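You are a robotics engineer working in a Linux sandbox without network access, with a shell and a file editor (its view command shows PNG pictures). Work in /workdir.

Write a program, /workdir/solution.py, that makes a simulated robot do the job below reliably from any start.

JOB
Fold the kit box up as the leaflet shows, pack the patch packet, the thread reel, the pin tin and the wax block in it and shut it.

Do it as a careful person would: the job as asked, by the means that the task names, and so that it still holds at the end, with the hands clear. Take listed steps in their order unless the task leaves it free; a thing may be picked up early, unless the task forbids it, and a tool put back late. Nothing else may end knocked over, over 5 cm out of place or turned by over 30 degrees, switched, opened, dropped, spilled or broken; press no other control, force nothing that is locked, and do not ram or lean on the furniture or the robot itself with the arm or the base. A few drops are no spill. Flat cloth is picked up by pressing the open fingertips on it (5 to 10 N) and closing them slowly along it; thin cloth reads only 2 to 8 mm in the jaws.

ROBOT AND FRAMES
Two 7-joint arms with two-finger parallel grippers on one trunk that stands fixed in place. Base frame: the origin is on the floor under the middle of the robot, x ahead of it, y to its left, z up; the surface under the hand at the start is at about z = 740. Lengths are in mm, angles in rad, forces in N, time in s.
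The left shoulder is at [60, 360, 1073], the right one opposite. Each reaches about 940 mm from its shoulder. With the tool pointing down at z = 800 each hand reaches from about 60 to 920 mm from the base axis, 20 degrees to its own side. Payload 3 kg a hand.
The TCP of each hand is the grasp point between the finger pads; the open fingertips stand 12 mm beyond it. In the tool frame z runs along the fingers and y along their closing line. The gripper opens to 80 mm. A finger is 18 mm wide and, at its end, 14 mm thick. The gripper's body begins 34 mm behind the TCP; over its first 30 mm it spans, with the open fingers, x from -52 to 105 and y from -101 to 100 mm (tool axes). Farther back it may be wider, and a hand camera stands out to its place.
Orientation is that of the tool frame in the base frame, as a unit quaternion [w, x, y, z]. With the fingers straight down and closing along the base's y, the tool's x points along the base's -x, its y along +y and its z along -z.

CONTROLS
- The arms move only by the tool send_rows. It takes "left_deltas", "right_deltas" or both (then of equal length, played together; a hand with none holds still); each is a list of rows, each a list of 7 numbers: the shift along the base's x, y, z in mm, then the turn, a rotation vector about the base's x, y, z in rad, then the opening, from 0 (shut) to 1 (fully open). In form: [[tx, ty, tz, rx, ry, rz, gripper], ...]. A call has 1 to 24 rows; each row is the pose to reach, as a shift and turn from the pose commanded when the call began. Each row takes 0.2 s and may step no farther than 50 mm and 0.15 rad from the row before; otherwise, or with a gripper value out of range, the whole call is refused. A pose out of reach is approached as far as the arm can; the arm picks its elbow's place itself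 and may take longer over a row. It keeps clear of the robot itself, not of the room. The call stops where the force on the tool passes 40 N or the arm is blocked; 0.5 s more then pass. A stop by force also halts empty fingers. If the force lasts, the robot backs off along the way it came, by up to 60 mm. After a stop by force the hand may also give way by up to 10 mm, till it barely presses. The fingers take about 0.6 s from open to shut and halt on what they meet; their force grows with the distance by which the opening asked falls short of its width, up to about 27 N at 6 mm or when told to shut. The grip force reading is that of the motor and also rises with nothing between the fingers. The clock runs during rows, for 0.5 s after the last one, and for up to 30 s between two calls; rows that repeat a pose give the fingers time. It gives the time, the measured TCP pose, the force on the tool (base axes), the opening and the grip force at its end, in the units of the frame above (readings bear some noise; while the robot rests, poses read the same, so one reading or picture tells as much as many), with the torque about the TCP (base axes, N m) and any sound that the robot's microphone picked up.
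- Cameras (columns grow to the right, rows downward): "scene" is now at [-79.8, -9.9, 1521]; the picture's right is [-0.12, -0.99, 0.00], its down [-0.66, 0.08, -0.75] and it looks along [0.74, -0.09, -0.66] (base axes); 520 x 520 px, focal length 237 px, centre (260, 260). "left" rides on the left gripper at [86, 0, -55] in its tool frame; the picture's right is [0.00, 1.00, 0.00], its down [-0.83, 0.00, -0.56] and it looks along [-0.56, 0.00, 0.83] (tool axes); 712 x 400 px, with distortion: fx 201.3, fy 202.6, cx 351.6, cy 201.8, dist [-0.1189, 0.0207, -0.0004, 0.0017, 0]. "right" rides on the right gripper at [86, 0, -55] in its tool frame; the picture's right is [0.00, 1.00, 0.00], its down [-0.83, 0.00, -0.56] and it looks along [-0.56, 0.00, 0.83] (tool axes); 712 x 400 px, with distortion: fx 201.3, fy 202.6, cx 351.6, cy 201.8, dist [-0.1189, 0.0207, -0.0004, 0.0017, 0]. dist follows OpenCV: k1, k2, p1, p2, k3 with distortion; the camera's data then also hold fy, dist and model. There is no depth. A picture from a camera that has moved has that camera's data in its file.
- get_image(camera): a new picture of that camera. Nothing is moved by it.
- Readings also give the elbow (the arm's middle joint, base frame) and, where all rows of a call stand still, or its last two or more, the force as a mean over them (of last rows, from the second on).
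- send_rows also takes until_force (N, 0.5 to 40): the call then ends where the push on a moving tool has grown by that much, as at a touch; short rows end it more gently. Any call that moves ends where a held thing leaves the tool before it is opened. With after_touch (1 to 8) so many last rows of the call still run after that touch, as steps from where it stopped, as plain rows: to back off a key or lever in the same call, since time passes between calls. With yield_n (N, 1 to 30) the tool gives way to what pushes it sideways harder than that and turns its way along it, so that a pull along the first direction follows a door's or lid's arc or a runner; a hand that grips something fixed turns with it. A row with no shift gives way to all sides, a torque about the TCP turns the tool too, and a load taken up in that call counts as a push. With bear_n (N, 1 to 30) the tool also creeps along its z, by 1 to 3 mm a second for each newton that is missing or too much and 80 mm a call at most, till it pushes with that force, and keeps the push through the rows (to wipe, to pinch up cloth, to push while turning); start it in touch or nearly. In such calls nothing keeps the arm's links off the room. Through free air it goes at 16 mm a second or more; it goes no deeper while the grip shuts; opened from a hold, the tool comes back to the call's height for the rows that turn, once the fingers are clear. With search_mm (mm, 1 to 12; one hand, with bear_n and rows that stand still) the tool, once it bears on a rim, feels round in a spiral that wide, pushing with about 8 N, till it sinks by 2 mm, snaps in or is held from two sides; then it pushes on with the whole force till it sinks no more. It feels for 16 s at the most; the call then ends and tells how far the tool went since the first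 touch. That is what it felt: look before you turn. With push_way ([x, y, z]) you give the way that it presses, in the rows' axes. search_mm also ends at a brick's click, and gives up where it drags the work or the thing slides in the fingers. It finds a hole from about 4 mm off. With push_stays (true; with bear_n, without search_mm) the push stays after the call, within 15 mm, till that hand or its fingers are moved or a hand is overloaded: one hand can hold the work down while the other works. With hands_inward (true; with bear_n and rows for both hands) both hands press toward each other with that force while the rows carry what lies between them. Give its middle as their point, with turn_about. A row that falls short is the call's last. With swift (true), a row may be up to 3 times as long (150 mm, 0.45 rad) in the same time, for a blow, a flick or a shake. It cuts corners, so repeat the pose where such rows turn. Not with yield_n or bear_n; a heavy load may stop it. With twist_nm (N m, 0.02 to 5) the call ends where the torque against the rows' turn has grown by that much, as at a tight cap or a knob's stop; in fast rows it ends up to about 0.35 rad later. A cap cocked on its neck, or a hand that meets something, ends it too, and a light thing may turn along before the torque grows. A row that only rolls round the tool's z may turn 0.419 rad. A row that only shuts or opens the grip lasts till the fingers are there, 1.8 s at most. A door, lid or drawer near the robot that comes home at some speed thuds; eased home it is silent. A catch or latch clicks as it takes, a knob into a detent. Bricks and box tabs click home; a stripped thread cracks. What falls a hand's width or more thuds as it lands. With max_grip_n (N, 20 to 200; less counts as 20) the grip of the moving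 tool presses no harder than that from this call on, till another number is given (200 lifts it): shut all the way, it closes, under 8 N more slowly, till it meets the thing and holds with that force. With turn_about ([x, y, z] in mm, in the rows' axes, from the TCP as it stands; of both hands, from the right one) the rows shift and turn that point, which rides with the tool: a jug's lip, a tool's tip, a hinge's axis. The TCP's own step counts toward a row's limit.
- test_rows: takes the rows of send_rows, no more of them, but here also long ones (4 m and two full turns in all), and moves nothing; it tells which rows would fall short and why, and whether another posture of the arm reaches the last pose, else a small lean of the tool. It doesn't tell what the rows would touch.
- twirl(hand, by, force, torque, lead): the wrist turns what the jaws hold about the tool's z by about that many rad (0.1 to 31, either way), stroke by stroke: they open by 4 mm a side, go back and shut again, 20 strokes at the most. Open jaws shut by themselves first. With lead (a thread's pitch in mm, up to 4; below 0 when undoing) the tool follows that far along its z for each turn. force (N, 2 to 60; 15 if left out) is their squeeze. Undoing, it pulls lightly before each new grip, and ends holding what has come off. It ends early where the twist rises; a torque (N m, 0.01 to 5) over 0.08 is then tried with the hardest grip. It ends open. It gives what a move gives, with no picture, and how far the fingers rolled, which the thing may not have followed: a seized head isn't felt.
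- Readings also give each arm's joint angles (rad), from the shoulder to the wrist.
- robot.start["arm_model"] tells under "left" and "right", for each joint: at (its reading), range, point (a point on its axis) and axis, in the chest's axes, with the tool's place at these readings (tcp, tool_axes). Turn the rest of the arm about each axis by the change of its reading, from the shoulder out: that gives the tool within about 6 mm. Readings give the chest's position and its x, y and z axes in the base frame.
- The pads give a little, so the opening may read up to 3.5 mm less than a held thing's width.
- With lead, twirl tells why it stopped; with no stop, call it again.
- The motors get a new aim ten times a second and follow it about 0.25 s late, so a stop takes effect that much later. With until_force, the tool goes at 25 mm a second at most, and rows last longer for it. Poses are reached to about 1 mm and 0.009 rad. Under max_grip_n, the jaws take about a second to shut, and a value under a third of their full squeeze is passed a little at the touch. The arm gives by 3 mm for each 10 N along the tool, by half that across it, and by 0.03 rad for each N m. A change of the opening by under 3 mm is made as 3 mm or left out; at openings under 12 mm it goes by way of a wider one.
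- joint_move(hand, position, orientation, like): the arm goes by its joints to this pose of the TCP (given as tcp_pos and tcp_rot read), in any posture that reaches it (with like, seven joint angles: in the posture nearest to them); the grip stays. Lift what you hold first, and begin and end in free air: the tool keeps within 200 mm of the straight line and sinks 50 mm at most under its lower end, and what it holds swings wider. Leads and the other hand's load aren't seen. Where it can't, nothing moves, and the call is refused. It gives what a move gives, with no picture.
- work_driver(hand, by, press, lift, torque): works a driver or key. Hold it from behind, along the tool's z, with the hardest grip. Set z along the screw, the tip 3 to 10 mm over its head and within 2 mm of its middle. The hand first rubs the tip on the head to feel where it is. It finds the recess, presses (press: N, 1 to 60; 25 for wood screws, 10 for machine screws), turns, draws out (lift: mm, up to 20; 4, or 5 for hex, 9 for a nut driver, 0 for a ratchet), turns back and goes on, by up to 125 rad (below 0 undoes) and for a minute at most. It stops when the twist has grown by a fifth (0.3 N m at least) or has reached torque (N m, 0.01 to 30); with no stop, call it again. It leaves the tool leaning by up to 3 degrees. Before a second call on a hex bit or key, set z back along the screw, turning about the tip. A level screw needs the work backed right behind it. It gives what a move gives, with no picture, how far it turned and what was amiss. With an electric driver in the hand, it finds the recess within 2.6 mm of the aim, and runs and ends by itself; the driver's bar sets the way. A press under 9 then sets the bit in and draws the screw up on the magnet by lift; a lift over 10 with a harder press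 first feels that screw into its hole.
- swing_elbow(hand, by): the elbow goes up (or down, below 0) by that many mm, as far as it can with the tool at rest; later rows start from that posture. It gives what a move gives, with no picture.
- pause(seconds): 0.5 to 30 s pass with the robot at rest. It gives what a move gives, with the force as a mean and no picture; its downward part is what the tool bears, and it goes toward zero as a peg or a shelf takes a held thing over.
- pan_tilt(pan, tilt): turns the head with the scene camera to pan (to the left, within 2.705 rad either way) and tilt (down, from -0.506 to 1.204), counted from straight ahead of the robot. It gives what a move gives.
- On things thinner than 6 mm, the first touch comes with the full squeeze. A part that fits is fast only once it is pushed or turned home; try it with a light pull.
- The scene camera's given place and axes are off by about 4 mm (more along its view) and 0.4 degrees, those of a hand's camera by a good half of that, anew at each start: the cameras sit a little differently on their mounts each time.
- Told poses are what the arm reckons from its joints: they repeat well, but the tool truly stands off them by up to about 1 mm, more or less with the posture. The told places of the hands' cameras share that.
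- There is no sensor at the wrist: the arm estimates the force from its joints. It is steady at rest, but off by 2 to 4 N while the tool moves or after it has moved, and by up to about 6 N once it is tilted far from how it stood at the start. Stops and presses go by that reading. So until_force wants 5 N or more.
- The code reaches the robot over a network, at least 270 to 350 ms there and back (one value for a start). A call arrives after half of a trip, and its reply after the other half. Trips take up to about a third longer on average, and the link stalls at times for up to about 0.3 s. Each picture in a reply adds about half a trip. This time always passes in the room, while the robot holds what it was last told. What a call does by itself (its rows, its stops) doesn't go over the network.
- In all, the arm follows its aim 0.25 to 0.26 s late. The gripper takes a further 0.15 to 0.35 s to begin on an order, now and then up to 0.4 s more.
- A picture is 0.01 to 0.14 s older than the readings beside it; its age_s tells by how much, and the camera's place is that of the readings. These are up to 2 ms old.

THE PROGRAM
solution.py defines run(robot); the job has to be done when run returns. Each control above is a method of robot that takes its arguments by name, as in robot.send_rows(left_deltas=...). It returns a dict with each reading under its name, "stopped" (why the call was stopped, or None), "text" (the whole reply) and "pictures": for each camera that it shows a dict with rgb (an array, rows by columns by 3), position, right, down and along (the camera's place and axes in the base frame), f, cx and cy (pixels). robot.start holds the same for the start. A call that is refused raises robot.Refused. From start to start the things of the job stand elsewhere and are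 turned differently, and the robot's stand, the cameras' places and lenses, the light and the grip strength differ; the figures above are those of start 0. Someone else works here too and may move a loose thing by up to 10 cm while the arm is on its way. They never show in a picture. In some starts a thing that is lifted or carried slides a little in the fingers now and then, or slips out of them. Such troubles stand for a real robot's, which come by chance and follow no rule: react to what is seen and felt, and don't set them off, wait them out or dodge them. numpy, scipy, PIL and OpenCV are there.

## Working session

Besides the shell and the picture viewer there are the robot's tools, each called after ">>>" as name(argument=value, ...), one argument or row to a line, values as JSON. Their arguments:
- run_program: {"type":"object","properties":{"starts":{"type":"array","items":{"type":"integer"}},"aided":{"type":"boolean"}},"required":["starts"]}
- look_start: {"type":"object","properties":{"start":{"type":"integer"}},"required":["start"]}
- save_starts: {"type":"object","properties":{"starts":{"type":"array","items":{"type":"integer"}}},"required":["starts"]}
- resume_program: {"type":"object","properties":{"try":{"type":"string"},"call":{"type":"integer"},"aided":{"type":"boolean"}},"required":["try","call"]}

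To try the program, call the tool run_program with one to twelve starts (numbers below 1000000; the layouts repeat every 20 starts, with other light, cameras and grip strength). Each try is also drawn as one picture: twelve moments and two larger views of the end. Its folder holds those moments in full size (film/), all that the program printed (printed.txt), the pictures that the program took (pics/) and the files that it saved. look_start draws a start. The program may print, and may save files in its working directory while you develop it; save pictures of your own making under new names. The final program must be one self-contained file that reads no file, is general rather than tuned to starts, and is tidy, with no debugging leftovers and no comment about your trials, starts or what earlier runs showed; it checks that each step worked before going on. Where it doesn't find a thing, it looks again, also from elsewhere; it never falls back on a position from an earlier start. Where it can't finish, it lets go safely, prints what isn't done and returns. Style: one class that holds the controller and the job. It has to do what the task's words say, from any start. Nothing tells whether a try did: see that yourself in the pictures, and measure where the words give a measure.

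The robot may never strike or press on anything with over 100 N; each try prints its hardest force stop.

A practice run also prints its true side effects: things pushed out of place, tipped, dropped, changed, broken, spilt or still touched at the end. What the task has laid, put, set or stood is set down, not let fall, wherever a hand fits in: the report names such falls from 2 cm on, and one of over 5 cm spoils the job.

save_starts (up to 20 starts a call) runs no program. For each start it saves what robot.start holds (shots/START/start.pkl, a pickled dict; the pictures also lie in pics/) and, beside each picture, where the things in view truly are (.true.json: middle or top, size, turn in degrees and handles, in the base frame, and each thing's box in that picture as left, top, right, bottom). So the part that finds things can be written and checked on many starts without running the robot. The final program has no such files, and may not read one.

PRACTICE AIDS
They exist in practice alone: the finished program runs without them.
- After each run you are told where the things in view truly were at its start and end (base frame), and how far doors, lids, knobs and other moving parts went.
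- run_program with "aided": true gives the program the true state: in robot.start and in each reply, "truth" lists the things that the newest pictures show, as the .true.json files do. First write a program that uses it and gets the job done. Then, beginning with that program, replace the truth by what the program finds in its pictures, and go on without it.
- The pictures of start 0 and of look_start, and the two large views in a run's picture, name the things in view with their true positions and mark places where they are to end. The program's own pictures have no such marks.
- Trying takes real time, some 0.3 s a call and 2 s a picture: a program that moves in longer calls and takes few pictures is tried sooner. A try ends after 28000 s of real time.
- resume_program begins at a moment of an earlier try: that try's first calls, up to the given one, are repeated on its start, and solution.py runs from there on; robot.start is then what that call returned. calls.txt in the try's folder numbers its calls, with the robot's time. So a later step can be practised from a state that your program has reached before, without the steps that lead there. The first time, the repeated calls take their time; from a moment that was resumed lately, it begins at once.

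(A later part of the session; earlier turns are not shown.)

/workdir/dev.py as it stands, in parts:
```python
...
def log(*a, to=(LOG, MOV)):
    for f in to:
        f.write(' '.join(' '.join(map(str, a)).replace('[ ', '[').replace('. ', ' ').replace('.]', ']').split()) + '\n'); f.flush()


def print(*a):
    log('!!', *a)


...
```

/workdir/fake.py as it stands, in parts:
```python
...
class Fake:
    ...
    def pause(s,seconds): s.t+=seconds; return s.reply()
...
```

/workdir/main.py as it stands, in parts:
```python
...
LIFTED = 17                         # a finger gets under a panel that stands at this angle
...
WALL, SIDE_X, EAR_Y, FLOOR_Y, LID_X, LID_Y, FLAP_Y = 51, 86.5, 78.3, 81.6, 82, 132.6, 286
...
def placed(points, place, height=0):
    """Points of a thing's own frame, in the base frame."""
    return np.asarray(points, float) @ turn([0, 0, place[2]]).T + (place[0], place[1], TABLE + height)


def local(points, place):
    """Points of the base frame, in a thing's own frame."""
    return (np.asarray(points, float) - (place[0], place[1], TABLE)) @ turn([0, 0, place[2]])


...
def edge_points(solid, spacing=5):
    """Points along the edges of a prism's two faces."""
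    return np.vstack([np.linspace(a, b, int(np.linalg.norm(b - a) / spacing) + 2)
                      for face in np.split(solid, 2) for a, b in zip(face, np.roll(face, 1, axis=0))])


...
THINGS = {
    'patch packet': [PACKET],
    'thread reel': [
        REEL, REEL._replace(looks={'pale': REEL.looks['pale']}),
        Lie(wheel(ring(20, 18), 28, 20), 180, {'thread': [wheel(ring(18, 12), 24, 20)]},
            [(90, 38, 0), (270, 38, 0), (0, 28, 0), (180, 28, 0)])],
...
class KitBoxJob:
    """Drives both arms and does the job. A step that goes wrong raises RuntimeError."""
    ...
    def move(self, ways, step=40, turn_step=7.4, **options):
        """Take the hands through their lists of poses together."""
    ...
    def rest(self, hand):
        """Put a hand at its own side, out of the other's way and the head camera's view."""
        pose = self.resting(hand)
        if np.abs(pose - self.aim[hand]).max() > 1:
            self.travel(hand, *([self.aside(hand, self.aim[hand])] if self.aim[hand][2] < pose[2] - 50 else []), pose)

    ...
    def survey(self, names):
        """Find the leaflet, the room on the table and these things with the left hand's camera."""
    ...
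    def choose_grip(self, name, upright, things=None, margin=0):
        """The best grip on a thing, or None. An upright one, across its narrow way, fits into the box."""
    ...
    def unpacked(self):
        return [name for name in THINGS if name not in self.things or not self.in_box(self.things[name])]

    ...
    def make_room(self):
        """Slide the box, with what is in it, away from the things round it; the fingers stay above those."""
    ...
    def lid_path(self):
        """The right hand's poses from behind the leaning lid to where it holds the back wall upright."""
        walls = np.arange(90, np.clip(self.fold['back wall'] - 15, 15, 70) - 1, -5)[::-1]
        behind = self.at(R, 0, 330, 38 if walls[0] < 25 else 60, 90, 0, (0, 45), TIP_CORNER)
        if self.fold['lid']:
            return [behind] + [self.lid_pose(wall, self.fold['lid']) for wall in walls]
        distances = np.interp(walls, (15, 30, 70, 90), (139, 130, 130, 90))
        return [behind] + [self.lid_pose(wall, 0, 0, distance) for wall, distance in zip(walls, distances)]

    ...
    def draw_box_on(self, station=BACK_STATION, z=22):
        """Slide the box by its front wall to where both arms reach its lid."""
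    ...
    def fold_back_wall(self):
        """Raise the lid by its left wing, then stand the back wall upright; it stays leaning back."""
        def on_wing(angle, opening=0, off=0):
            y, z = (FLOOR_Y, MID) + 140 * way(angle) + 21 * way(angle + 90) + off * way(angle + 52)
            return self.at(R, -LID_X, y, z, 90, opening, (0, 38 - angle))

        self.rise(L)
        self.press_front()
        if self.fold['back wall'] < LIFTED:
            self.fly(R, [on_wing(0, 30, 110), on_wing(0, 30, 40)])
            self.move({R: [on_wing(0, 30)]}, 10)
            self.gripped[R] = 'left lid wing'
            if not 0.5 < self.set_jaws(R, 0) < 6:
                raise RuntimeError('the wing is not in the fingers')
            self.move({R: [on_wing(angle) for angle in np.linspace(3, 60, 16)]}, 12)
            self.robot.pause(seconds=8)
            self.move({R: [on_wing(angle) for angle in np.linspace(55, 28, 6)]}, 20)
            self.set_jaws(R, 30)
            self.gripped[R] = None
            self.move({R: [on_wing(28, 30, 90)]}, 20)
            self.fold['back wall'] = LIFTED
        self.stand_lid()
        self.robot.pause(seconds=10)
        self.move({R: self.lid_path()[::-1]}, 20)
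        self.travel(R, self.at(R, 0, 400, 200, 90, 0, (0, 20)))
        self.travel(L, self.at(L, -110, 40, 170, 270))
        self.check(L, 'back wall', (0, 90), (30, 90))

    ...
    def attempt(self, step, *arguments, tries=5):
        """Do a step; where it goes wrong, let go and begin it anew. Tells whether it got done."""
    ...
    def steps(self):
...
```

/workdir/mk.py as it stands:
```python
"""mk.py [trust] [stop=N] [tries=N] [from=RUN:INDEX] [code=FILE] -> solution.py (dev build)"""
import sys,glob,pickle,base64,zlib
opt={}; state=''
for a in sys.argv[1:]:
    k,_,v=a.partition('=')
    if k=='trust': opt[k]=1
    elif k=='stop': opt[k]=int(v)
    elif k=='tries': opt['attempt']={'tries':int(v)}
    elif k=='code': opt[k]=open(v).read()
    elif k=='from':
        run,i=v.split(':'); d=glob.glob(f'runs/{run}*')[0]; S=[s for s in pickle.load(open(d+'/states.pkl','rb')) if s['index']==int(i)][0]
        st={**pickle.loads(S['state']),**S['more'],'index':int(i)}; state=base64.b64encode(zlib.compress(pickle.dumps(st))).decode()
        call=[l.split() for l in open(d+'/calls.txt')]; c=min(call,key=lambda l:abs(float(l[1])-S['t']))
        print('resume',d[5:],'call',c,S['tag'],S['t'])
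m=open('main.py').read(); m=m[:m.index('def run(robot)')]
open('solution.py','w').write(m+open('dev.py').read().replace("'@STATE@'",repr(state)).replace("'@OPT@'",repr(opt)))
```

```bash
cd /workdir && python3 - <<'EOF'
s=open('main.py').read()
def rep(a,b):
    global s
    assert s.count(a)==1,(s.count(a),a)
    s=s.replace(a,b)
rep("330, 38 if walls[0] < 25 else 60, 90","330, 55, 90")
rep("""np.linspace(3, 60, 16)]}, 12)
            self.robot.pause(seconds=8)
            self.move({R: [on_wing(angle) for angle in np.linspace(55, 28, 6)]}, 20)
""","""np.linspace(3, 70, 19)]}, 12)
            self.robot.pause(seconds=6)
            self.move({R: [on_wing(angle) for angle in np.linspace(64, 28, 7)]}, 20)
""")
rep("self.fold['back wall'] = LIFTED","self.fold['back wall'] = 24")
open('main.py','w').write(s)
EOF
cat > c84.py <<'EOF'
pushed = False
for step in self.steps():
    if step[0].startswith('pack') and not pushed:
        name = step[2]
        self.survey(self.unpacked())
        def gap(place, names):
            x, y, _ = local(np.vstack([placed(edge_points(self.lie[n].solid), self.things[n]) for n in names]), place).T
            return np.max([np.abs(x) - SIDE_X, -FLOOR_Y - y, y - LID_Y], axis=0).min()
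        now, found = self.box, []
        for dx in range(-60, 101, 10):
            for dy in range(0, 131, 5):
                self.box = now + (dx, dy, 0)
                if 3 < gap(self.box, [name]) < 14 and gap(self.box, self.unpacked()) > 3 and not self.choose_grip(name, False, {name: self.things[name]}):
                    found.append((np.hypot(dx, dy), dx, dy))
        self.box = now
        log('practice', name, sorted(found)[:1])
        if found:
            self.draw_box_on(now + (*min(found)[1:], 0), 32)
            for n in THINGS:
                if n == name: break
                self.things[n] = self.things[n] + self.box - now
            pushed = True
    if not self.attempt(*step[1:]):
        break
self.rest(R); self.rest(L)
EOF
python3 mk.py code=c84.py; diff old/main_v16.py main.py
```

```text
778c778,779
<         values, share = self.fit(model, (0, grip.gap), (1, 12), 24)
---
>         values, share = max((self.fit(model, (0, grip.gap + sunk), (1, 12), 24) for sunk in (0, 14)),
>                             key=lambda result: result[1])
1134a1136,1149
>     def make_room(self):
>         """Slide the box, with what is in it, away from the things round it; the fingers stay above those."""
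>         start, unpacked = self.box, self.unpacked()
>         rims = np.vstack([placed(edge_points(self.lie[name].solid), self.things[name]) for name in unpacked])
> 
>         def gap(place):
>             x, y, _ = local(rims, place).T
>             return np.max([np.abs(x) - SIDE_X, -FLOOR_Y - y, y - LID_Y], axis=0).min(initial=70)
> 
>         self.draw_box_on(max((np.add(BACK_STATION, (x, y, 0)) for x in (0, -45, 45) for y in (0, -55)), key=gap), 32)
>         for name in THINGS.keys() - unpacked:
>             x, y, yaw = self.things[name]
>             self.things[name] = np.array([*placed(local((x, y, 0), start), self.box)[:2], yaw + self.box[2] - start[2]])
> 
1145a1161,1162
>         if not (self.in_box(place) or self.choose_grip(name, False, {name: place})):
>             self.make_room()
1218c1235
<         start, first = self.box, self.aim[hand][3]
---
>         start, first, z = self.box, self.aim[hand][3], self.aim[hand][2] - TIP[2] - TABLE + 1
1222c1239
<             poses.append(self.at(hand, x, y, 23, azimuth, place=place))
---
>             poses.append(self.at(hand, x, y, z, azimuth, place=place))
1308a1326
>         behind = self.at(R, 0, 330, 55, 90, 0, (0, 45), TIP_CORNER)
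1310,1311c1328,1330
<             return [self.lid_pose(wall, self.fold['lid']) for wall in walls]
<         return [self.lid_pose(wall, 0, 0, 130 - 2 * max(0, wall - 70)) for wall in walls]
---
>             return [behind] + [self.lid_pose(wall, self.fold['lid']) for wall in walls]
>         distances = np.interp(walls, (15, 30, 70, 90), (139, 130, 130, 90))
>         return [behind] + [self.lid_pose(wall, 0, 0, distance) for wall, distance in zip(walls, distances)]
1314,1315c1333,1335
<         self.travel(R, self.at(R, 0, 330, 170, 90, 0, (0, 30)), self.at(R, 0, 330, 60, 90, 0, (0, 45), TIP_CORNER))
<         self.move({R: self.lid_path()}, 20)
---
>         behind, *path = self.lid_path()
>         self.travel(R, self.at(R, 0, 330, 170, 90, 0, (0, 30)), behind)
>         self.move({R: path}, 20)
1414c1434
<     def draw_box_on(self):
---
>     def draw_box_on(self, station=BACK_STATION, z=22):
1419c1439,1440
<         self.fly(L, [self.at(L, 0, -EAR_Y, z, 0, 40) for z in (80, 22)], 20)
---
>         self.fly(L, [self.at(L, 0, -EAR_Y, 70, 0, 40)], 20)
>         self.move({L: [self.at(L, 0, -EAR_Y, z, 0, 40)]}, 5, until_force=10)
1423c1444
<         self.slide_box(L, 0, -EAR_Y, 0, BACK_STATION, 40)
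---
>         self.slide_box(L, 0, -EAR_Y, 0, station, 40)
1455c1476
<         if self.fold['back wall'] < 15:
---
>         if self.fold['back wall'] < LIFTED:
1461,1462c1482,1484
<             self.move({R: [on_wing(angle) for angle in np.linspace(3, 60, 16)]}, 12)
<             self.move({R: [on_wing(angle) for angle in np.linspace(55, 28, 6)]}, 20)
---
>             self.move({R: [on_wing(angle) for angle in np.linspace(3, 70, 19)]}, 12)
>             self.robot.pause(seconds=6)
>             self.move({R: [on_wing(angle) for angle in np.linspace(64, 28, 7)]}, 20)
1466c1488
<             self.fold['back wall'] = 27
---
>             self.fold['back wall'] = 24
1469c1491
<         self.move({R: self.lid_path()[::-1] + [self.at(R, 0, 330, 60, 90, 0, (0, 45), TIP_CORNER)]}, 20)
---
>         self.move({R: self.lid_path()[::-1]}, 20)
```

>>> run_program(
  starts=[84,81,83,66,73,47],
  aided=true,
)

```text
start 84: the program ran to its end; ended at 1445 s after 676 calls; force stops 0; side effects: none; picture: runs/098_start84/film.png
truly, at the start (base frame, mm): kit box middle [578.0, -199.0, 741.0], turned -168.0 degrees; patch packet middle [548.0, 143.0, 750.0], turned 126.0 degrees; kit box inside top [578.0, -200.0, 743.0], turned -168.0 degrees; thread reel middle [423.0, 37.0, 754.0], turned -85.0 degrees; pin tin middle [803.0, 70.0, 749.0], turned 112.0 degrees; wax block middle [667.0, 85.0, 749.0], turned 106.0 degrees; kit box right back ear middle [491.0, -327.0, 741.0], turned to 0.0 degrees (shut 90.0, open 0.0); kit box back wall middle [601.0, -303.0, 741.0], turned to -0.0 degrees (shut 90.0, open 0.0); kit box right side middle [468.0, -223.0, 741.0], turned to 0.0 degrees (shut 90.0, open 0.0); kit box right lid wing middle [524.0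, -428.0, 741.0], turned to 0.0 degrees (shut 90.0, open 0.0); kit box lid middle [623.0, -403.0, 741.0], turned to 0.0 degrees (shut 90.0, open 0.0); kit box left back ear middle [710.0, -279.0, 741.0], turned to 0.0 degrees (shut 90.0, open 0.0); kit box left side middle [687.0, -175.0, 741.0], turned to 0.0 degrees (shut 90.0, open 0.0); kit box right front ear middle [445.0, -118.0, 741.0], turned to -0.0 degrees (shut 90.0, open 0.0); kit box left lid wing middle [723.0, -384.0, 741.0], turned to 0.0 degrees (shut 90.0, open 0.0); kit box front wall middle [555.0, -94.0, 741.0], turned to -0.0 degrees (shut 90.0, open 0.0)
truly, at the end (base frame, mm): folded teal t-shirt middle [444.0, 486.0, 791.0], turned -90.0 degrees; folded teal t-shirt middle [446.0, 492.0, 771.0], turned -89.0 degrees; folded teal t-shirt middle [434.0, 486.0, 750.0], turned -91.0 degrees; cone dish middle [528.0, -658.0, 745.0], turned -90.0 degrees; kit box wall top middle [481.0, 125.0, 793.0], turned to 87.0 degrees (shut 90.0, open 0.0); felt pad middle [618.0, -658.0, 746.0], turned -90.0 degrees; kit box front wall middle [481.0, 128.0, 767.0], turned to 89.4 degrees (shut 90.0, open 0.0); kit box inner wall middle [481.0, 121.0, 768.0], turned to 92.2 degrees (shut 90.0, open 0.0); kit box lid flap middle [481.0, 116.0, 771.0], turned to 87.0 degrees (shut 90.0, open 0.0); cone dish middle [508.0, -743.0, 745.0], turned -90.0 degrees; mast middle [718.0, -718.0, 851.0], turned -90.0 degrees; felt pad middle [603.0, -738.0, 746.0], turned -90.0 degrees; kit box lid middle [481.0, 39.0, 792.0], turned to 92.7 degrees (shut 90.0, open 0.0); kit box right side middle [394.0, 46.0, 767.0], turned to 89.6 degrees (shut 90.0, open 0.0); kit box right lid wing middle [400.0, 42.0, 772.0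], turned to 93.3 degrees (shut 90.0, open 0.0)
truly, parts that move: kit box right back ear turns from 90 (shut) to 0 (open) degrees: 0 at the start, -70.8 to 172 on the way, 89.4 at the end; kit box back wall turns from 90 (shut) to 0 (open) degrees: -0 at the start, -2 to 90.5 on the way, 87.5 at the end; kit box right side turns from 90 (shut) to 0 (open) degrees: 0 at the start, 0 to 158.4 on the way, 89.6 at the end; kit box right lid wing turns from 90 (shut) to 0 (open) degrees: 0 at the start, 0 to 169.6 on the way, 93.3 at the end; kit box lid turns from 90 (shut) to 0 (open) degrees: 0 at the start, -4.1 to 92.7 on the way, 92.7 at the end; kit box left back ear turns from 90 (shut) to 0 (open) degrees: 0 at the start, -66.3 to 172 on the way, 89.7 at the end; kit box left side turns from 90 (shut) to 0 (open) degrees: 0 at the start, 0 to 157.1 on the way, 89.6 at the end; kit box right front ear turns from 90 (shut) to 0 (open) degrees: -0 at the start, -70.8 to 163.8 on the way, 89.6 at the end

start 81: the program ran to its end; ended at 1518 s after 731 calls; force stops 0; side effects: none; picture: runs/098_start81/film.png
truly, at the start (base frame, mm): kit box middle [678.0, -190.0, 741.0], turned 176.0 degrees; patch packet middle [643.0, 196.0, 750.0], turned -51.0 degrees; kit box inside top [678.0, -192.0, 743.0], turned 176.0 degrees; thread reel middle [534.0, -10.0, 754.0], turned -151.0 degrees; pin tin middle [650.0, 69.0, 749.0], turned -70.0 degrees; wax block middle [408.0, 36.0, 749.0], turned 68.0 degrees; kit box right back ear middle [558.0, -288.0, 741.0], turned to 0.0 degrees (shut 90.0, open 0.0); kit box right lid wing middle [561.0, -395.0, 741.0], turned to 0.0 degrees (shut 90.0, open 0.0); kit box back wall middle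 [670.0, -297.0, 741.0], turned to -0.0 degrees (shut 90.0, open 0.0); kit box lid middle [662.0, -399.0, 741.0], turned to 0.0 degrees (shut 90.0, open 0.0); kit box right side middle [566.0, -182.0, 741.0], turned to 0.0 degrees (shut 90.0, open 0.0); kit box lid flap middle [655.0, -496.0, 741.0], turned to 0.0 degrees (shut 90.0, open 0.0); kit box left back ear middle [782.0, -305.0, 741.0], turned to 0.0 degrees (shut 90.0, open 0.0); kit box left lid wing middle [764.0, -410.0, 741.0], turned to 0.0 degrees (shut 90.0, open 0.0); kit box inner wall middle [690.0, -26.0, 741.0], turned to -0.0 degrees (shut 90.0, open 0.0); kit box right front ear middle [574.0, -75.0, 741.0], turned to -0.0 degrees (shut 90.0, open 0.0)
truly, at the end (base frame, mm): folded teal t-shirt middle [494.0, 486.0, 791.0], turned -90.0 degrees; folded teal t-shirt middle [496.0, 492.0, 771.0], turned -89.0 degrees; folded teal t-shirt middle [484.0, 486.0, 750.0], turned -91.0 degrees; cone dish middle [578.0, -658.0, 745.0], turned -90.0 degrees; felt pad middle [668.0, -658.0, 746.0], turned -90.0 degrees; kit box back wall middle [482.0, -92.0, 767.0], turned to 87.6 degrees (shut 90.0, open 0.0); kit box wall top middle [481.0, 69.0, 793.0], turned to 86.9 degrees (shut 90.0, open 0.0); cone dish middle [558.0, -743.0, 745.0], turned -90.0 degrees; kit box left back ear middle [540.0, -87.0, 767.0], turned to 90.1 degrees (shut 90.0, open 0.0); kit box front wall middle [481.0, 73.0, 767.0], turned to 89.4 degrees (shut 90.0, open 0.0); kit box inner wall middle [481.0, 66.0, 768.0], turned to 92.3 degrees (shut 90.0, open 0.0); kit box lid flap middle [481.0, 61.0, 771.0], turned to 87.0 degrees (shut 90.0, open 0.0); felt pad middle [653.0, -738.0, 746.0], turned -90.0 degrees
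truly, parts that move: kit box right back ear turns from 90 (shut) to 0 (open) degrees: 0 at the start, -69 to 172 on the way, 89.9 at the end; kit box right lid wing turns from 90 (shut) to 0 (open) degrees: 0 at the start, 0 to 170.6 on the way, 93.4 at the end; kit box back wall turns from 90 (shut) to 0 (open) degrees: -0 at the start, -1.9 to 90.6 on the way, 87.6 at the end; kit box lid turns from 90 (shut) to 0 (open) degrees: 0 at the start, -3.9 to 92.7 on the way, 92.7 at the end; kit box right side turns from 90 (shut) to 0 (open) degrees: 0 at the start, 0 to 157.9 on the way, 89.6 at the end; kit box lid flap turns from 90 (shut) to 0 (open) degrees: 0 at the start, 0 to 138.4 on the way, 87 at the end; kit box left back ear turns from 90 (shut) to 0 (open) degrees: 0 at the start, -68.2 to 172 on the way, 90.1 at the end; kit box left lid wing turns from 90 (shut) to 0 (open) degrees: 0 at the start, 0 to 169.2 on the way, 90.3 at the end

start 83: the program ran to its end; ended at 1471 s after 672 calls; force stops 0; side effects: none; picture: runs/098_start83/film.png
truly, at the start (base frame, mm): kit box middle [643.0, -188.0, 741.0], turned 155.0 degrees; patch packet middle [726.0, 141.0, 750.0], turned -122.0 degrees; kit box inside top [643.0, -190.0, 743.0], turned 155.0 degrees; thread reel middle [441.0, 36.0, 754.0], turned 9.0 degrees; pin tin middle [842.0, 64.0, 749.0], turned 102.0 degrees; wax block middle [631.0, 133.0, 749.0], turned -120.0 degrees; kit box right back ear middle [497.0, -239.0, 741.0], turned to 0.0 degrees (shut 90.0, open 0.0); kit box right lid wing middle [463.0, -339.0, 741.0], turned to 0.0 degrees (shut 90.0, open 0.0); kit box back wall middle [599.0, -286.0, 741.0], turned to -0.0 degrees (shut 90.0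, open 0.0); kit box right side middle [541.0, -142.0, 741.0], turned to 0.0 degrees (shut 90.0, open 0.0); kit box lid middle [556.0, -378.0, 741.0], turned to 0.0 degrees (shut 90.0, open 0.0); folded teal t-shirt middle [494.0, 486.0, 791.0], turned -90.0 degrees; kit box left back ear middle [701.0, -332.0, 741.0], turned to 0.0 degrees (shut 90.0, open 0.0); kit box lid flap middle [516.0, -467.0, 741.0], turned to 0.0 degrees (shut 90.0, open 0.0); kit box left lid wing middle [648.0, -424.0, 741.0], turned to 0.0 degrees (shut 90.0, open 0.0); folded teal t-shirt middle [496.0, 492.0, 771.0], turned -89.0 degrees
truly, at the end (base frame, mm): folded teal t-shirt middle [494.0, 486.0, 791.0], turned -90.0 degrees; folded teal t-shirt middle [496.0, 492.0, 771.0], turned -89.0 degrees; folded teal t-shirt middle [484.0, 486.0, 750.0], turned -91.0 degrees; cone dish middle [578.0, -658.0, 745.0], turned -90.0 degrees; kit box wall top middle [473.0, 124.0, 793.0], turned to 88.6 degrees (shut 90.0, open 0.0); kit box front wall middle [473.0, 128.0, 767.0], turned to 89.4 degrees (shut 90.0, open 0.0); kit box inner wall middle [473.0, 121.0, 768.0], turned to 90.6 degrees (shut 90.0, open 0.0); kit box lid flap middle [474.0, 116.0, 772.0], turned to 87.4 degrees (shut 90.0, open 0.0); felt pad middle [668.0, -658.0, 746.0], turned -90.0 degrees; cone dish middle [558.0, -743.0, 745.0], turned -90.0 degrees; kit box lid middle [475.0, 39.0, 793.0], turned to 92.3 degrees (shut 90.0, open 0.0); felt pad middle [653.0, -738.0, 746.0], turned -90.0 degrees; kit box right lid wing middle [394.0, 40.0, 773.0], turned to 92.7 degrees (shut 90.0, open 0.0)
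truly, parts that move: kit box right back ear turns from 90 (shut) to 0 (open) degrees: 0 at the start, -68.2 to 172 on the way, 89.4 at the end; kit box right lid wing turns from 90 (shut) to 0 (open) degrees: 0 at the start, 0 to 169.3 on the way, 92.7 at the end; kit box back wall turns from 90 (shut) to 0 (open) degrees: -0 at the start, -2 to 90.5 on the way, 87.5 at the end; kit box right side turns from 90 (shut) to 0 (open) degrees: 0 at the start, 0 to 157.6 on the way, 89.5 at the end; kit box lid turns from 90 (shut) to 0 (open) degrees: 0 at the start, -4.1 to 92.3 on the way, 92.3 at the end; kit box left back ear turns from 90 (shut) to 0 (open) degrees: 0 at the start, -61.1 to 172 on the way, 89.4 at the end; kit box lid flap turns from 90 (shut) to 0 (open) degrees: 0 at the start, 0 to 139.6 on the way, 87.4 at the end; kit box left lid wing turns from 90 (shut) to 0 (open) degrees: 0 at the start, 0 to 169.4 on the way, 90.2 at the end

start 66: the program ran to its end; ended at 1364 s after 661 calls; force stops 0; side effects: none; picture: runs/098_start66/film.png
truly, at the start (base frame, mm): kit box middle [559.0, -195.0, 741.0], turned -180.0 degrees; patch packet middle [662.0, 205.0, 750.0], turned 136.0 degrees; kit box inside top [559.0, -197.0, 743.0], turned -180.0 degrees; thread reel middle [769.0, 145.0, 754.0], turned 178.0 degrees; pin tin middle [583.0, 79.0, 749.0], turned 34.0 degrees; wax block middle [483.0, 57.0, 749.0], turned 143.0 degrees; kit box back wall middle [559.0, -302.0, 741.0], turned to -0.0 degrees (shut 90.0, open 0.0); kit box left back ear middle [671.0, -301.0, 741.0], turned to 0.0 degrees (shut 90.0, open 0.0); kit box lid middle [560.0, -404.0, 741.0], turned to 0.0 degrees (shut 90.0, open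 0.0); kit box left side middle [671.0, -195.0, 741.0], turned to 0.0 degrees (shut 90.0, open 0.0); kit box left lid wing middle [661.0, -407.0, 741.0], turned to 0.0 degrees (shut 90.0, open 0.0); kit box right back ear middle [447.0, -302.0, 741.0], turned to 0.0 degrees (shut 90.0, open 0.0); folded teal t-shirt middle [444.0, 436.0, 791.0], turned -90.0 degrees; kit box right lid wing middle [458.0, -408.0, 741.0], turned to 0.0 degrees (shut 90.0, open 0.0); kit box right side middle [447.0, -196.0, 741.0], turned to 0.0 degrees (shut 90.0, open 0.0); folded teal t-shirt middle [446.0, 442.0, 771.0], turned -89.0 degrees
truly, at the end (base frame, mm): folded teal t-shirt middle [444.0, 436.0, 791.0], turned -90.0 degrees; folded teal t-shirt middle [446.0, 442.0, 771.0], turned -89.0 degrees; folded teal t-shirt middle [434.0, 436.0, 750.0], turned -91.0 degrees; kit box wall top middle [479.0, 124.0, 793.0], turned to 86.8 degrees (shut 90.0, open 0.0); kit box front wall middle [479.0, 128.0, 767.0], turned to 89.4 degrees (shut 90.0, open 0.0); kit box right front ear middle [422.0, 124.0, 767.0], turned to 89.6 degrees (shut 90.0, open 0.0); cone dish middle [528.0, -708.0, 745.0], turned -90.0 degrees; kit box inner wall middle [479.0, 121.0, 768.0], turned to 92.4 degrees (shut 90.0, open 0.0); felt pad middle [618.0, -708.0, 746.0], turned -90.0 degrees; mast middle [718.0, -718.0, 851.0], turned -90.0 degrees; kit box lid middle [480.0, 39.0, 791.0], turned to 93.6 degrees (shut 90.0, open 0.0); cone dish middle [508.0, -793.0, 745.0], turned -90.0 degrees; kit box right side middle [393.0, 45.0, 767.0], turned to 89.6 degrees (shut 90.0, open 0.0)
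truly, parts that move: kit box back wall turns from 90 (shut) to 0 (open) degrees: -0 at the start, -1.9 to 90.5 on the way, 87.6 at the end; kit box left back ear turns from 90 (shut) to 0 (open) degrees: 0 at the start, -68.9 to 172 on the way, 89.9 at the end; kit box lid turns from 90 (shut) to 0 (open) degrees: 0 at the start, -4 to 93.6 on the way, 93.6 at the end; kit box left side turns from 90 (shut) to 0 (open) degrees: 0 at the start, 0 to 157.8 on the way, 89.6 at the end; kit box left lid wing turns from 90 (shut) to 0 (open) degrees: 0 at the start, 0 to 171.6 on the way, 90.1 at the end; kit box right back ear turns from 90 (shut) to 0 (open) degrees: 0 at the start, -70.3 to 172 on the way, 89.6 at the end; kit box right lid wing turns from 90 (shut) to 0 (open) degrees: 0 at the start, 0 to 170.1 on the way, 93.1 at the end; kit box right side turns from 90 (shut) to 0 (open) degrees: 0 at the start, 0 to 158.3 on the way, 89.6 at the end

start 73: the program ran to its end; ended at 1480 s after 694 calls; force stops 0; side effects: none; picture: runs/098_start73/film.png
truly, at the start (base frame, mm): kit box middle [569.0, -270.0, 741.0], turned 146.0 degrees; patch packet middle [766.0, 135.0, 750.0], turned 143.0 degrees; kit box inside top [568.0, -271.0, 743.0], turned 146.0 degrees; thread reel middle [684.0, 18.0, 754.0], turned -34.0 degrees; pin tin middle [578.0, 71.0, 749.0], turned -53.0 degrees; wax block middle [604.0, -14.0, 749.0], turned 155.0 degrees; kit box back wall middle [509.0, -359.0, 741.0], turned to -0.0 degrees (shut 90.0, open 0.0); kit box left back ear middle [602.0, -421.0, 741.0], turned to 0.0 degrees (shut 90.0, open 0.0); kit box left side middle [662.0, -333.0, 741.0], turned to 0.0 degrees (shut 90.0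, open 0.0); kit box lid middle [451.0, -443.0, 741.0], turned to 0.0 degrees (shut 90.0, open 0.0); kit box left lid wing middle [534.0, -503.0, 741.0], turned to 0.0 degrees (shut 90.0, open 0.0); kit box right back ear middle [416.0, -296.0, 741.0], turned to 0.0 degrees (shut 90.0, open 0.0); kit box right side middle [476.0, -207.0, 741.0], turned to 0.0 degrees (shut 90.0, open 0.0); kit box front wall middle [629.0, -181.0, 741.0], turned to -0.0 degrees (shut 90.0, open 0.0); kit box left front ear middle [722.0, -244.0, 741.0], turned to -0.0 degrees (shut 90.0, open 0.0); kit box right lid wing middle [365.0, -389.0, 741.0], turned to 0.0 degrees (shut 90.0, open 0.0)
truly, at the end (base frame, mm): folded teal t-shirt middle [444.0, 436.0, 791.0], turned -90.0 degrees; folded teal t-shirt middle [446.0, 442.0, 771.0], turned -89.0 degrees; folded teal t-shirt middle [434.0, 436.0, 750.0], turned -91.0 degrees; kit box wall top middle [475.0, 127.0, 793.0], turned to 88.7 degrees (shut 90.0, open 0.0); kit box front wall middle [475.0, 130.0, 767.0], turned to 89.4 degrees (shut 90.0, open 0.0); kit box inner wall middle [476.0, 123.0, 768.0], turned to 90.5 degrees (shut 90.0, open 0.0); cone dish middle [528.0, -708.0, 745.0], turned -90.0 degrees; kit box lid flap middle [476.0, 118.0, 770.0], turned to 86.9 degrees (shut 90.0, open 0.0); felt pad middle [618.0, -708.0, 746.0], turned -90.0 degrees; mast middle [718.0, -718.0, 851.0], turned -90.0 degrees; kit box lid middle [477.0, 41.0, 792.0], turned to 92.9 degrees (shut 90.0, open 0.0); cone dish middle [508.0, -793.0, 745.0], turned -90.0 degrees; kit box right side middle [390.0, 47.0, 767.0], turned to 89.6 degrees (shut 90.0, open 0.0); kit box right lid wing middle [396.0, 43.0, 772.0], turned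 to 92.3 degrees (shut 90.0, open 0.0)
truly, parts that move: kit box back wall turns from 90 (shut) to 0 (open) degrees: -0 at the start, -2 to 90.6 on the way, 87.6 at the end; kit box left back ear turns from 90 (shut) to 0 (open) degrees: 0 at the start, -68.1 to 172 on the way, 90.1 at the end; kit box left side turns from 90 (shut) to 0 (open) degrees: 0 at the start, 0 to 157.6 on the way, 89.6 at the end; kit box lid turns from 90 (shut) to 0 (open) degrees: 0 at the start, -4.1 to 92.9 on the way, 92.9 at the end; kit box left lid wing turns from 90 (shut) to 0 (open) degrees: 0 at the start, 0 to 169.3 on the way, 90.2 at the end; kit box right back ear turns from 90 (shut) to 0 (open) degrees: 0 at the start, -68.7 to 172 on the way, 90.1 at the end; kit box right side turns from 90 (shut) to 0 (open) degrees: 0 at the start, 0 to 157.8 on the way, 89.6 at the end; kit box front wall turns from 90 (shut) to 0 (open) degrees: -0 at the start, -0 to 90.5 on the way, 89.4 at the end

start 47: the program ran to its end; ended at 1365 s after 633 calls; force stops 0; side effects: none; picture: runs/098_start47/film.png
truly, at the start (base frame, mm): kit box middle [437.0, -201.0, 741.0], turned -179.0 degrees; patch packet middle [705.0, 141.0, 750.0], turned 144.0 degrees; kit box inside top [437.0, -203.0, 743.0], turned -179.0 degrees; thread reel middle [605.0, 13.0, 754.0], turned -72.0 degrees; pin tin middle [690.0, 5.0, 749.0], turned -85.0 degrees; wax block middle [612.0, 253.0, 749.0], turned -32.0 degrees; kit box left side middle [549.0, -198.0, 741.0], turned to 0.0 degrees (shut 90.0, open 0.0); kit box left back ear middle [551.0, -305.0, 741.0], turned to 0.0 degrees (shut 90.0, open 0.0); kit box left front ear middle [546.0, -91.0, 741.0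], turned to -0.0 degrees (shut 90.0, open 0.0); kit box back wall middle [439.0, -308.0, 741.0], turned to -0.0 degrees (shut 90.0, open 0.0); kit box front wall middle [434.0, -94.0, 741.0], turned to -0.0 degrees (shut 90.0, open 0.0); kit box wall top middle [434.0, -65.0, 741.0], turned to -0.0 degrees (shut 90.0, open 0.0); kit box inner wall middle [433.0, -36.0, 741.0], turned to -0.0 degrees (shut 90.0, open 0.0); kit box right side middle [325.0, -204.0, 741.0], turned to 0.0 degrees (shut 90.0, open 0.0); folded teal t-shirt middle [444.0, 436.0, 791.0], turned -90.0 degrees; kit box right back ear middle [328.0, -310.0, 741.0], turned to 0.0 degrees (shut 90.0, open 0.0)
truly, at the end (base frame, mm): folded teal t-shirt middle [444.0, 436.0, 791.0], turned -90.0 degrees; folded teal t-shirt middle [446.0, 442.0, 771.0], turned -89.0 degrees; folded teal t-shirt middle [434.0, 436.0, 750.0], turned -91.0 degrees; kit box wall top middle [475.0, 127.0, 793.0], turned to 88.5 degrees (shut 90.0, open 0.0); kit box front wall middle [475.0, 131.0, 767.0], turned to 89.4 degrees (shut 90.0, open 0.0); kit box inner wall middle [475.0, 124.0, 768.0], turned to 90.7 degrees (shut 90.0, open 0.0); cone dish middle [528.0, -708.0, 745.0], turned -90.0 degrees; kit box lid flap middle [476.0, 119.0, 770.0], turned to 86.7 degrees (shut 90.0, open 0.0); felt pad middle [618.0, -708.0, 746.0], turned -90.0 degrees; mast middle [718.0, -718.0, 851.0], turned -90.0 degrees; box leaflet middle [836.0, -359.0, 873.0], turned -88.0 degrees; kit box lid middle [477.0, 42.0, 792.0], turned to 93.0 degrees (shut 90.0, open 0.0); cone dish middle [508.0, -793.0, 745.0], turned -90.0 degrees; kit box right side middle [390.0, 47.0, 767.0], turned to 89.6 degrees (shut 90.0,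 open 0.0); kit box right lid wing middle [396.0, 43.0, 772.0], turned to 93.4 degrees (shut 90.0, open 0.0)
truly, parts that move: kit box left side turns from 90 (shut) to 0 (open) degrees: 0 at the start, 0 to 156.5 on the way, 89.6 at the end; kit box left back ear turns from 90 (shut) to 0 (open) degrees: 0 at the start, -64.4 to 172 on the way, 89.8 at the end; kit box left front ear turns from 90 (shut) to 0 (open) degrees: -0 at the start, -64.5 to 162.3 on the way, 89.6 at the end; kit box back wall turns from 90 (shut) to 0 (open) degrees: -0 at the start, -2 to 90.5 on the way, 87.6 at the end; kit box front wall turns from 90 (shut) to 0 (open) degrees: -0 at the start, -0 to 90.5 on the way, 89.4 at the end; kit box wall top turns from 90 (shut) to 0 (open) degrees: -0 at the start, -0 to 97.1 on the way, 88.5 at the end; kit box inner wall turns from 90 (shut) to 0 (open) degrees: -0 at the start, -0 to 109.6 on the way, 90.7 at the end; kit box right side turns from 90 (shut) to 0 (open) degrees: 0 at the start, 0 to 157.8 on the way, 89.6 at the end
```

```bash
cd /workdir && cp old/main_v16.py solution.py; for d in runs/098_*; do echo == $d; grep -E "^!!|practice|Error|stopped" $d/log.txt | cut -c1-150; grep -E "^[0-9.]+ fold_back_wall" $d/moves.txt | grep -oE "BW[0-9]+" | tr '\n' ' '; tail -1 $d/log.txt; done
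```

```text
== runs/098_start47
70.4 lower:974<park:1040 stopped in row 4 (left hand): the force on the tool changed
practice patch packet []
practice thread reel []
practice pin tin []
practice wax block []
BW42 [477 49 -179] L93 WT88 LF87 IW91 FW89 LFE90 LLW90 LS90 RFE90 RLW93
== runs/098_start66
practice patch packet [(np.float64(86.02325267042627), 70, 50)]
BW42 [480 46 -180] L94 WT87 LF86 IW92 FW89 LFE90 LLW90 LS90 RFE90 RLW93
== runs/098_start73
practice patch packet []
practice thread reel []
!! pack thread reel: the thread reel has slid in the fingers
1197.5 let_go:1539<<module>:23 stopped in row 20 (left hand): the force on the tool changed
practice pin tin []
practice wax block []
BW42 [477 48 -179] L93 WT89 LF87 IW90 FW89 LFE90 LLW90 LS90 RFE90 RLW92
== runs/098_start81
practice patch packet [(np.float64(78.10249675906654), 50, 60)]
!! pack thread reel: the thread reel has slid in the fingers
1250.9 let_go:1539<<module>:23 stopped in row 19 (left hand): the force on the tool changed
BW42 [481 -9 -180] L93 WT87 LF87 IW92 FW89 LFE90 LLW90 LS90 RFE90 RLW93
== runs/098_start83
practice patch packet []
practice thread reel []
practice pin tin []
practice wax block []
BW42 [475 46 -179] L92 WT89 LF87 IW91 FW89 LFE90 LLW90 LS90 RFE90 RLW93
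== runs/098_start84
practice patch packet [(np.float64(70.71067811865476), 10, 70)]
BW42 BW42 BW42 [481 46 -180] L93 WT87 LF87 IW92 FW89 LFE90 LLW90 LS90 RFE90 RLW93
```

```bash
cd /workdir && for d in runs/098_*; do grep -E "^pat\[" $d/log.txt | tail -1 | sed -E 's/\.[0-9]//g'; done; python3 - <<'EOF'
from main import *
j=KitBoxJob.__new__(KitBoxJob); j.lie={n:l[0] for n,l in THINGS.items()}; j.box=np.array([473,136,186.])
j.things={'patch packet':np.array([*placed((-32,6,0),j.box)[:2],96]),'thread reel':np.array([396,249,0.]),'pin tin':np.array([803,70,0.]),'wax block':np.array([667,85,0.])}
def d(station,z): j.box=np.array(station,float)
j.draw_box_on=d; j.make_room(); print(j.box, local((*j.things['patch packet'][:2],0),j.box)[:2].round(1), j.things['patch packet'][2], j.unpacked())
EOF
awk 'length>120' main.py | wc -l; grep -nE "truth|open\(|pickle|start [0-9]" main.py; cp main.py old/main_v17.py; cp main.py solution.py
```

```text
pat[-32 4 13 ] y-90 t0 thr[32 56 17 ] y117 t0 pin[32 7 12 ] y90 t0 wax[32 -44 12 ] y120 t0
pat[-31 6 13] y-89 t0 thr[34 56 17] y10 t0 pin[34 6 12] y-89 t0 wax[34 -44 12] y-60 t0
pat[-31 5 13 ] y-90 t0 thr[33 54 17 ] y123 t0 pin[33 6 12 ] y89 t0 wax[32 -45 12 ] y-1 t0
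pat[-32 5 13] y91 t0 thr[32 56 17] y8 t0 pin[33 6 12] y90 t0 wax[32 -44 12] y-120 t0
pat[-30 5 13 ] y90 t0 thr[35 55 17 ] y-179 t0 pin[34 6 12 ] y-90 t0 wax[35 -45 12 ] y60 t0
pat[-33 4 13] y-90 t0 thr[33 56 17] y65 t0 pin[33 7 12] y-90 t0 wax[33 -44 12] y0 t0
[480.  45. 180.] [-32.   6.] 90.0 ['thread reel', 'pin tin', 'wax block']
0
```

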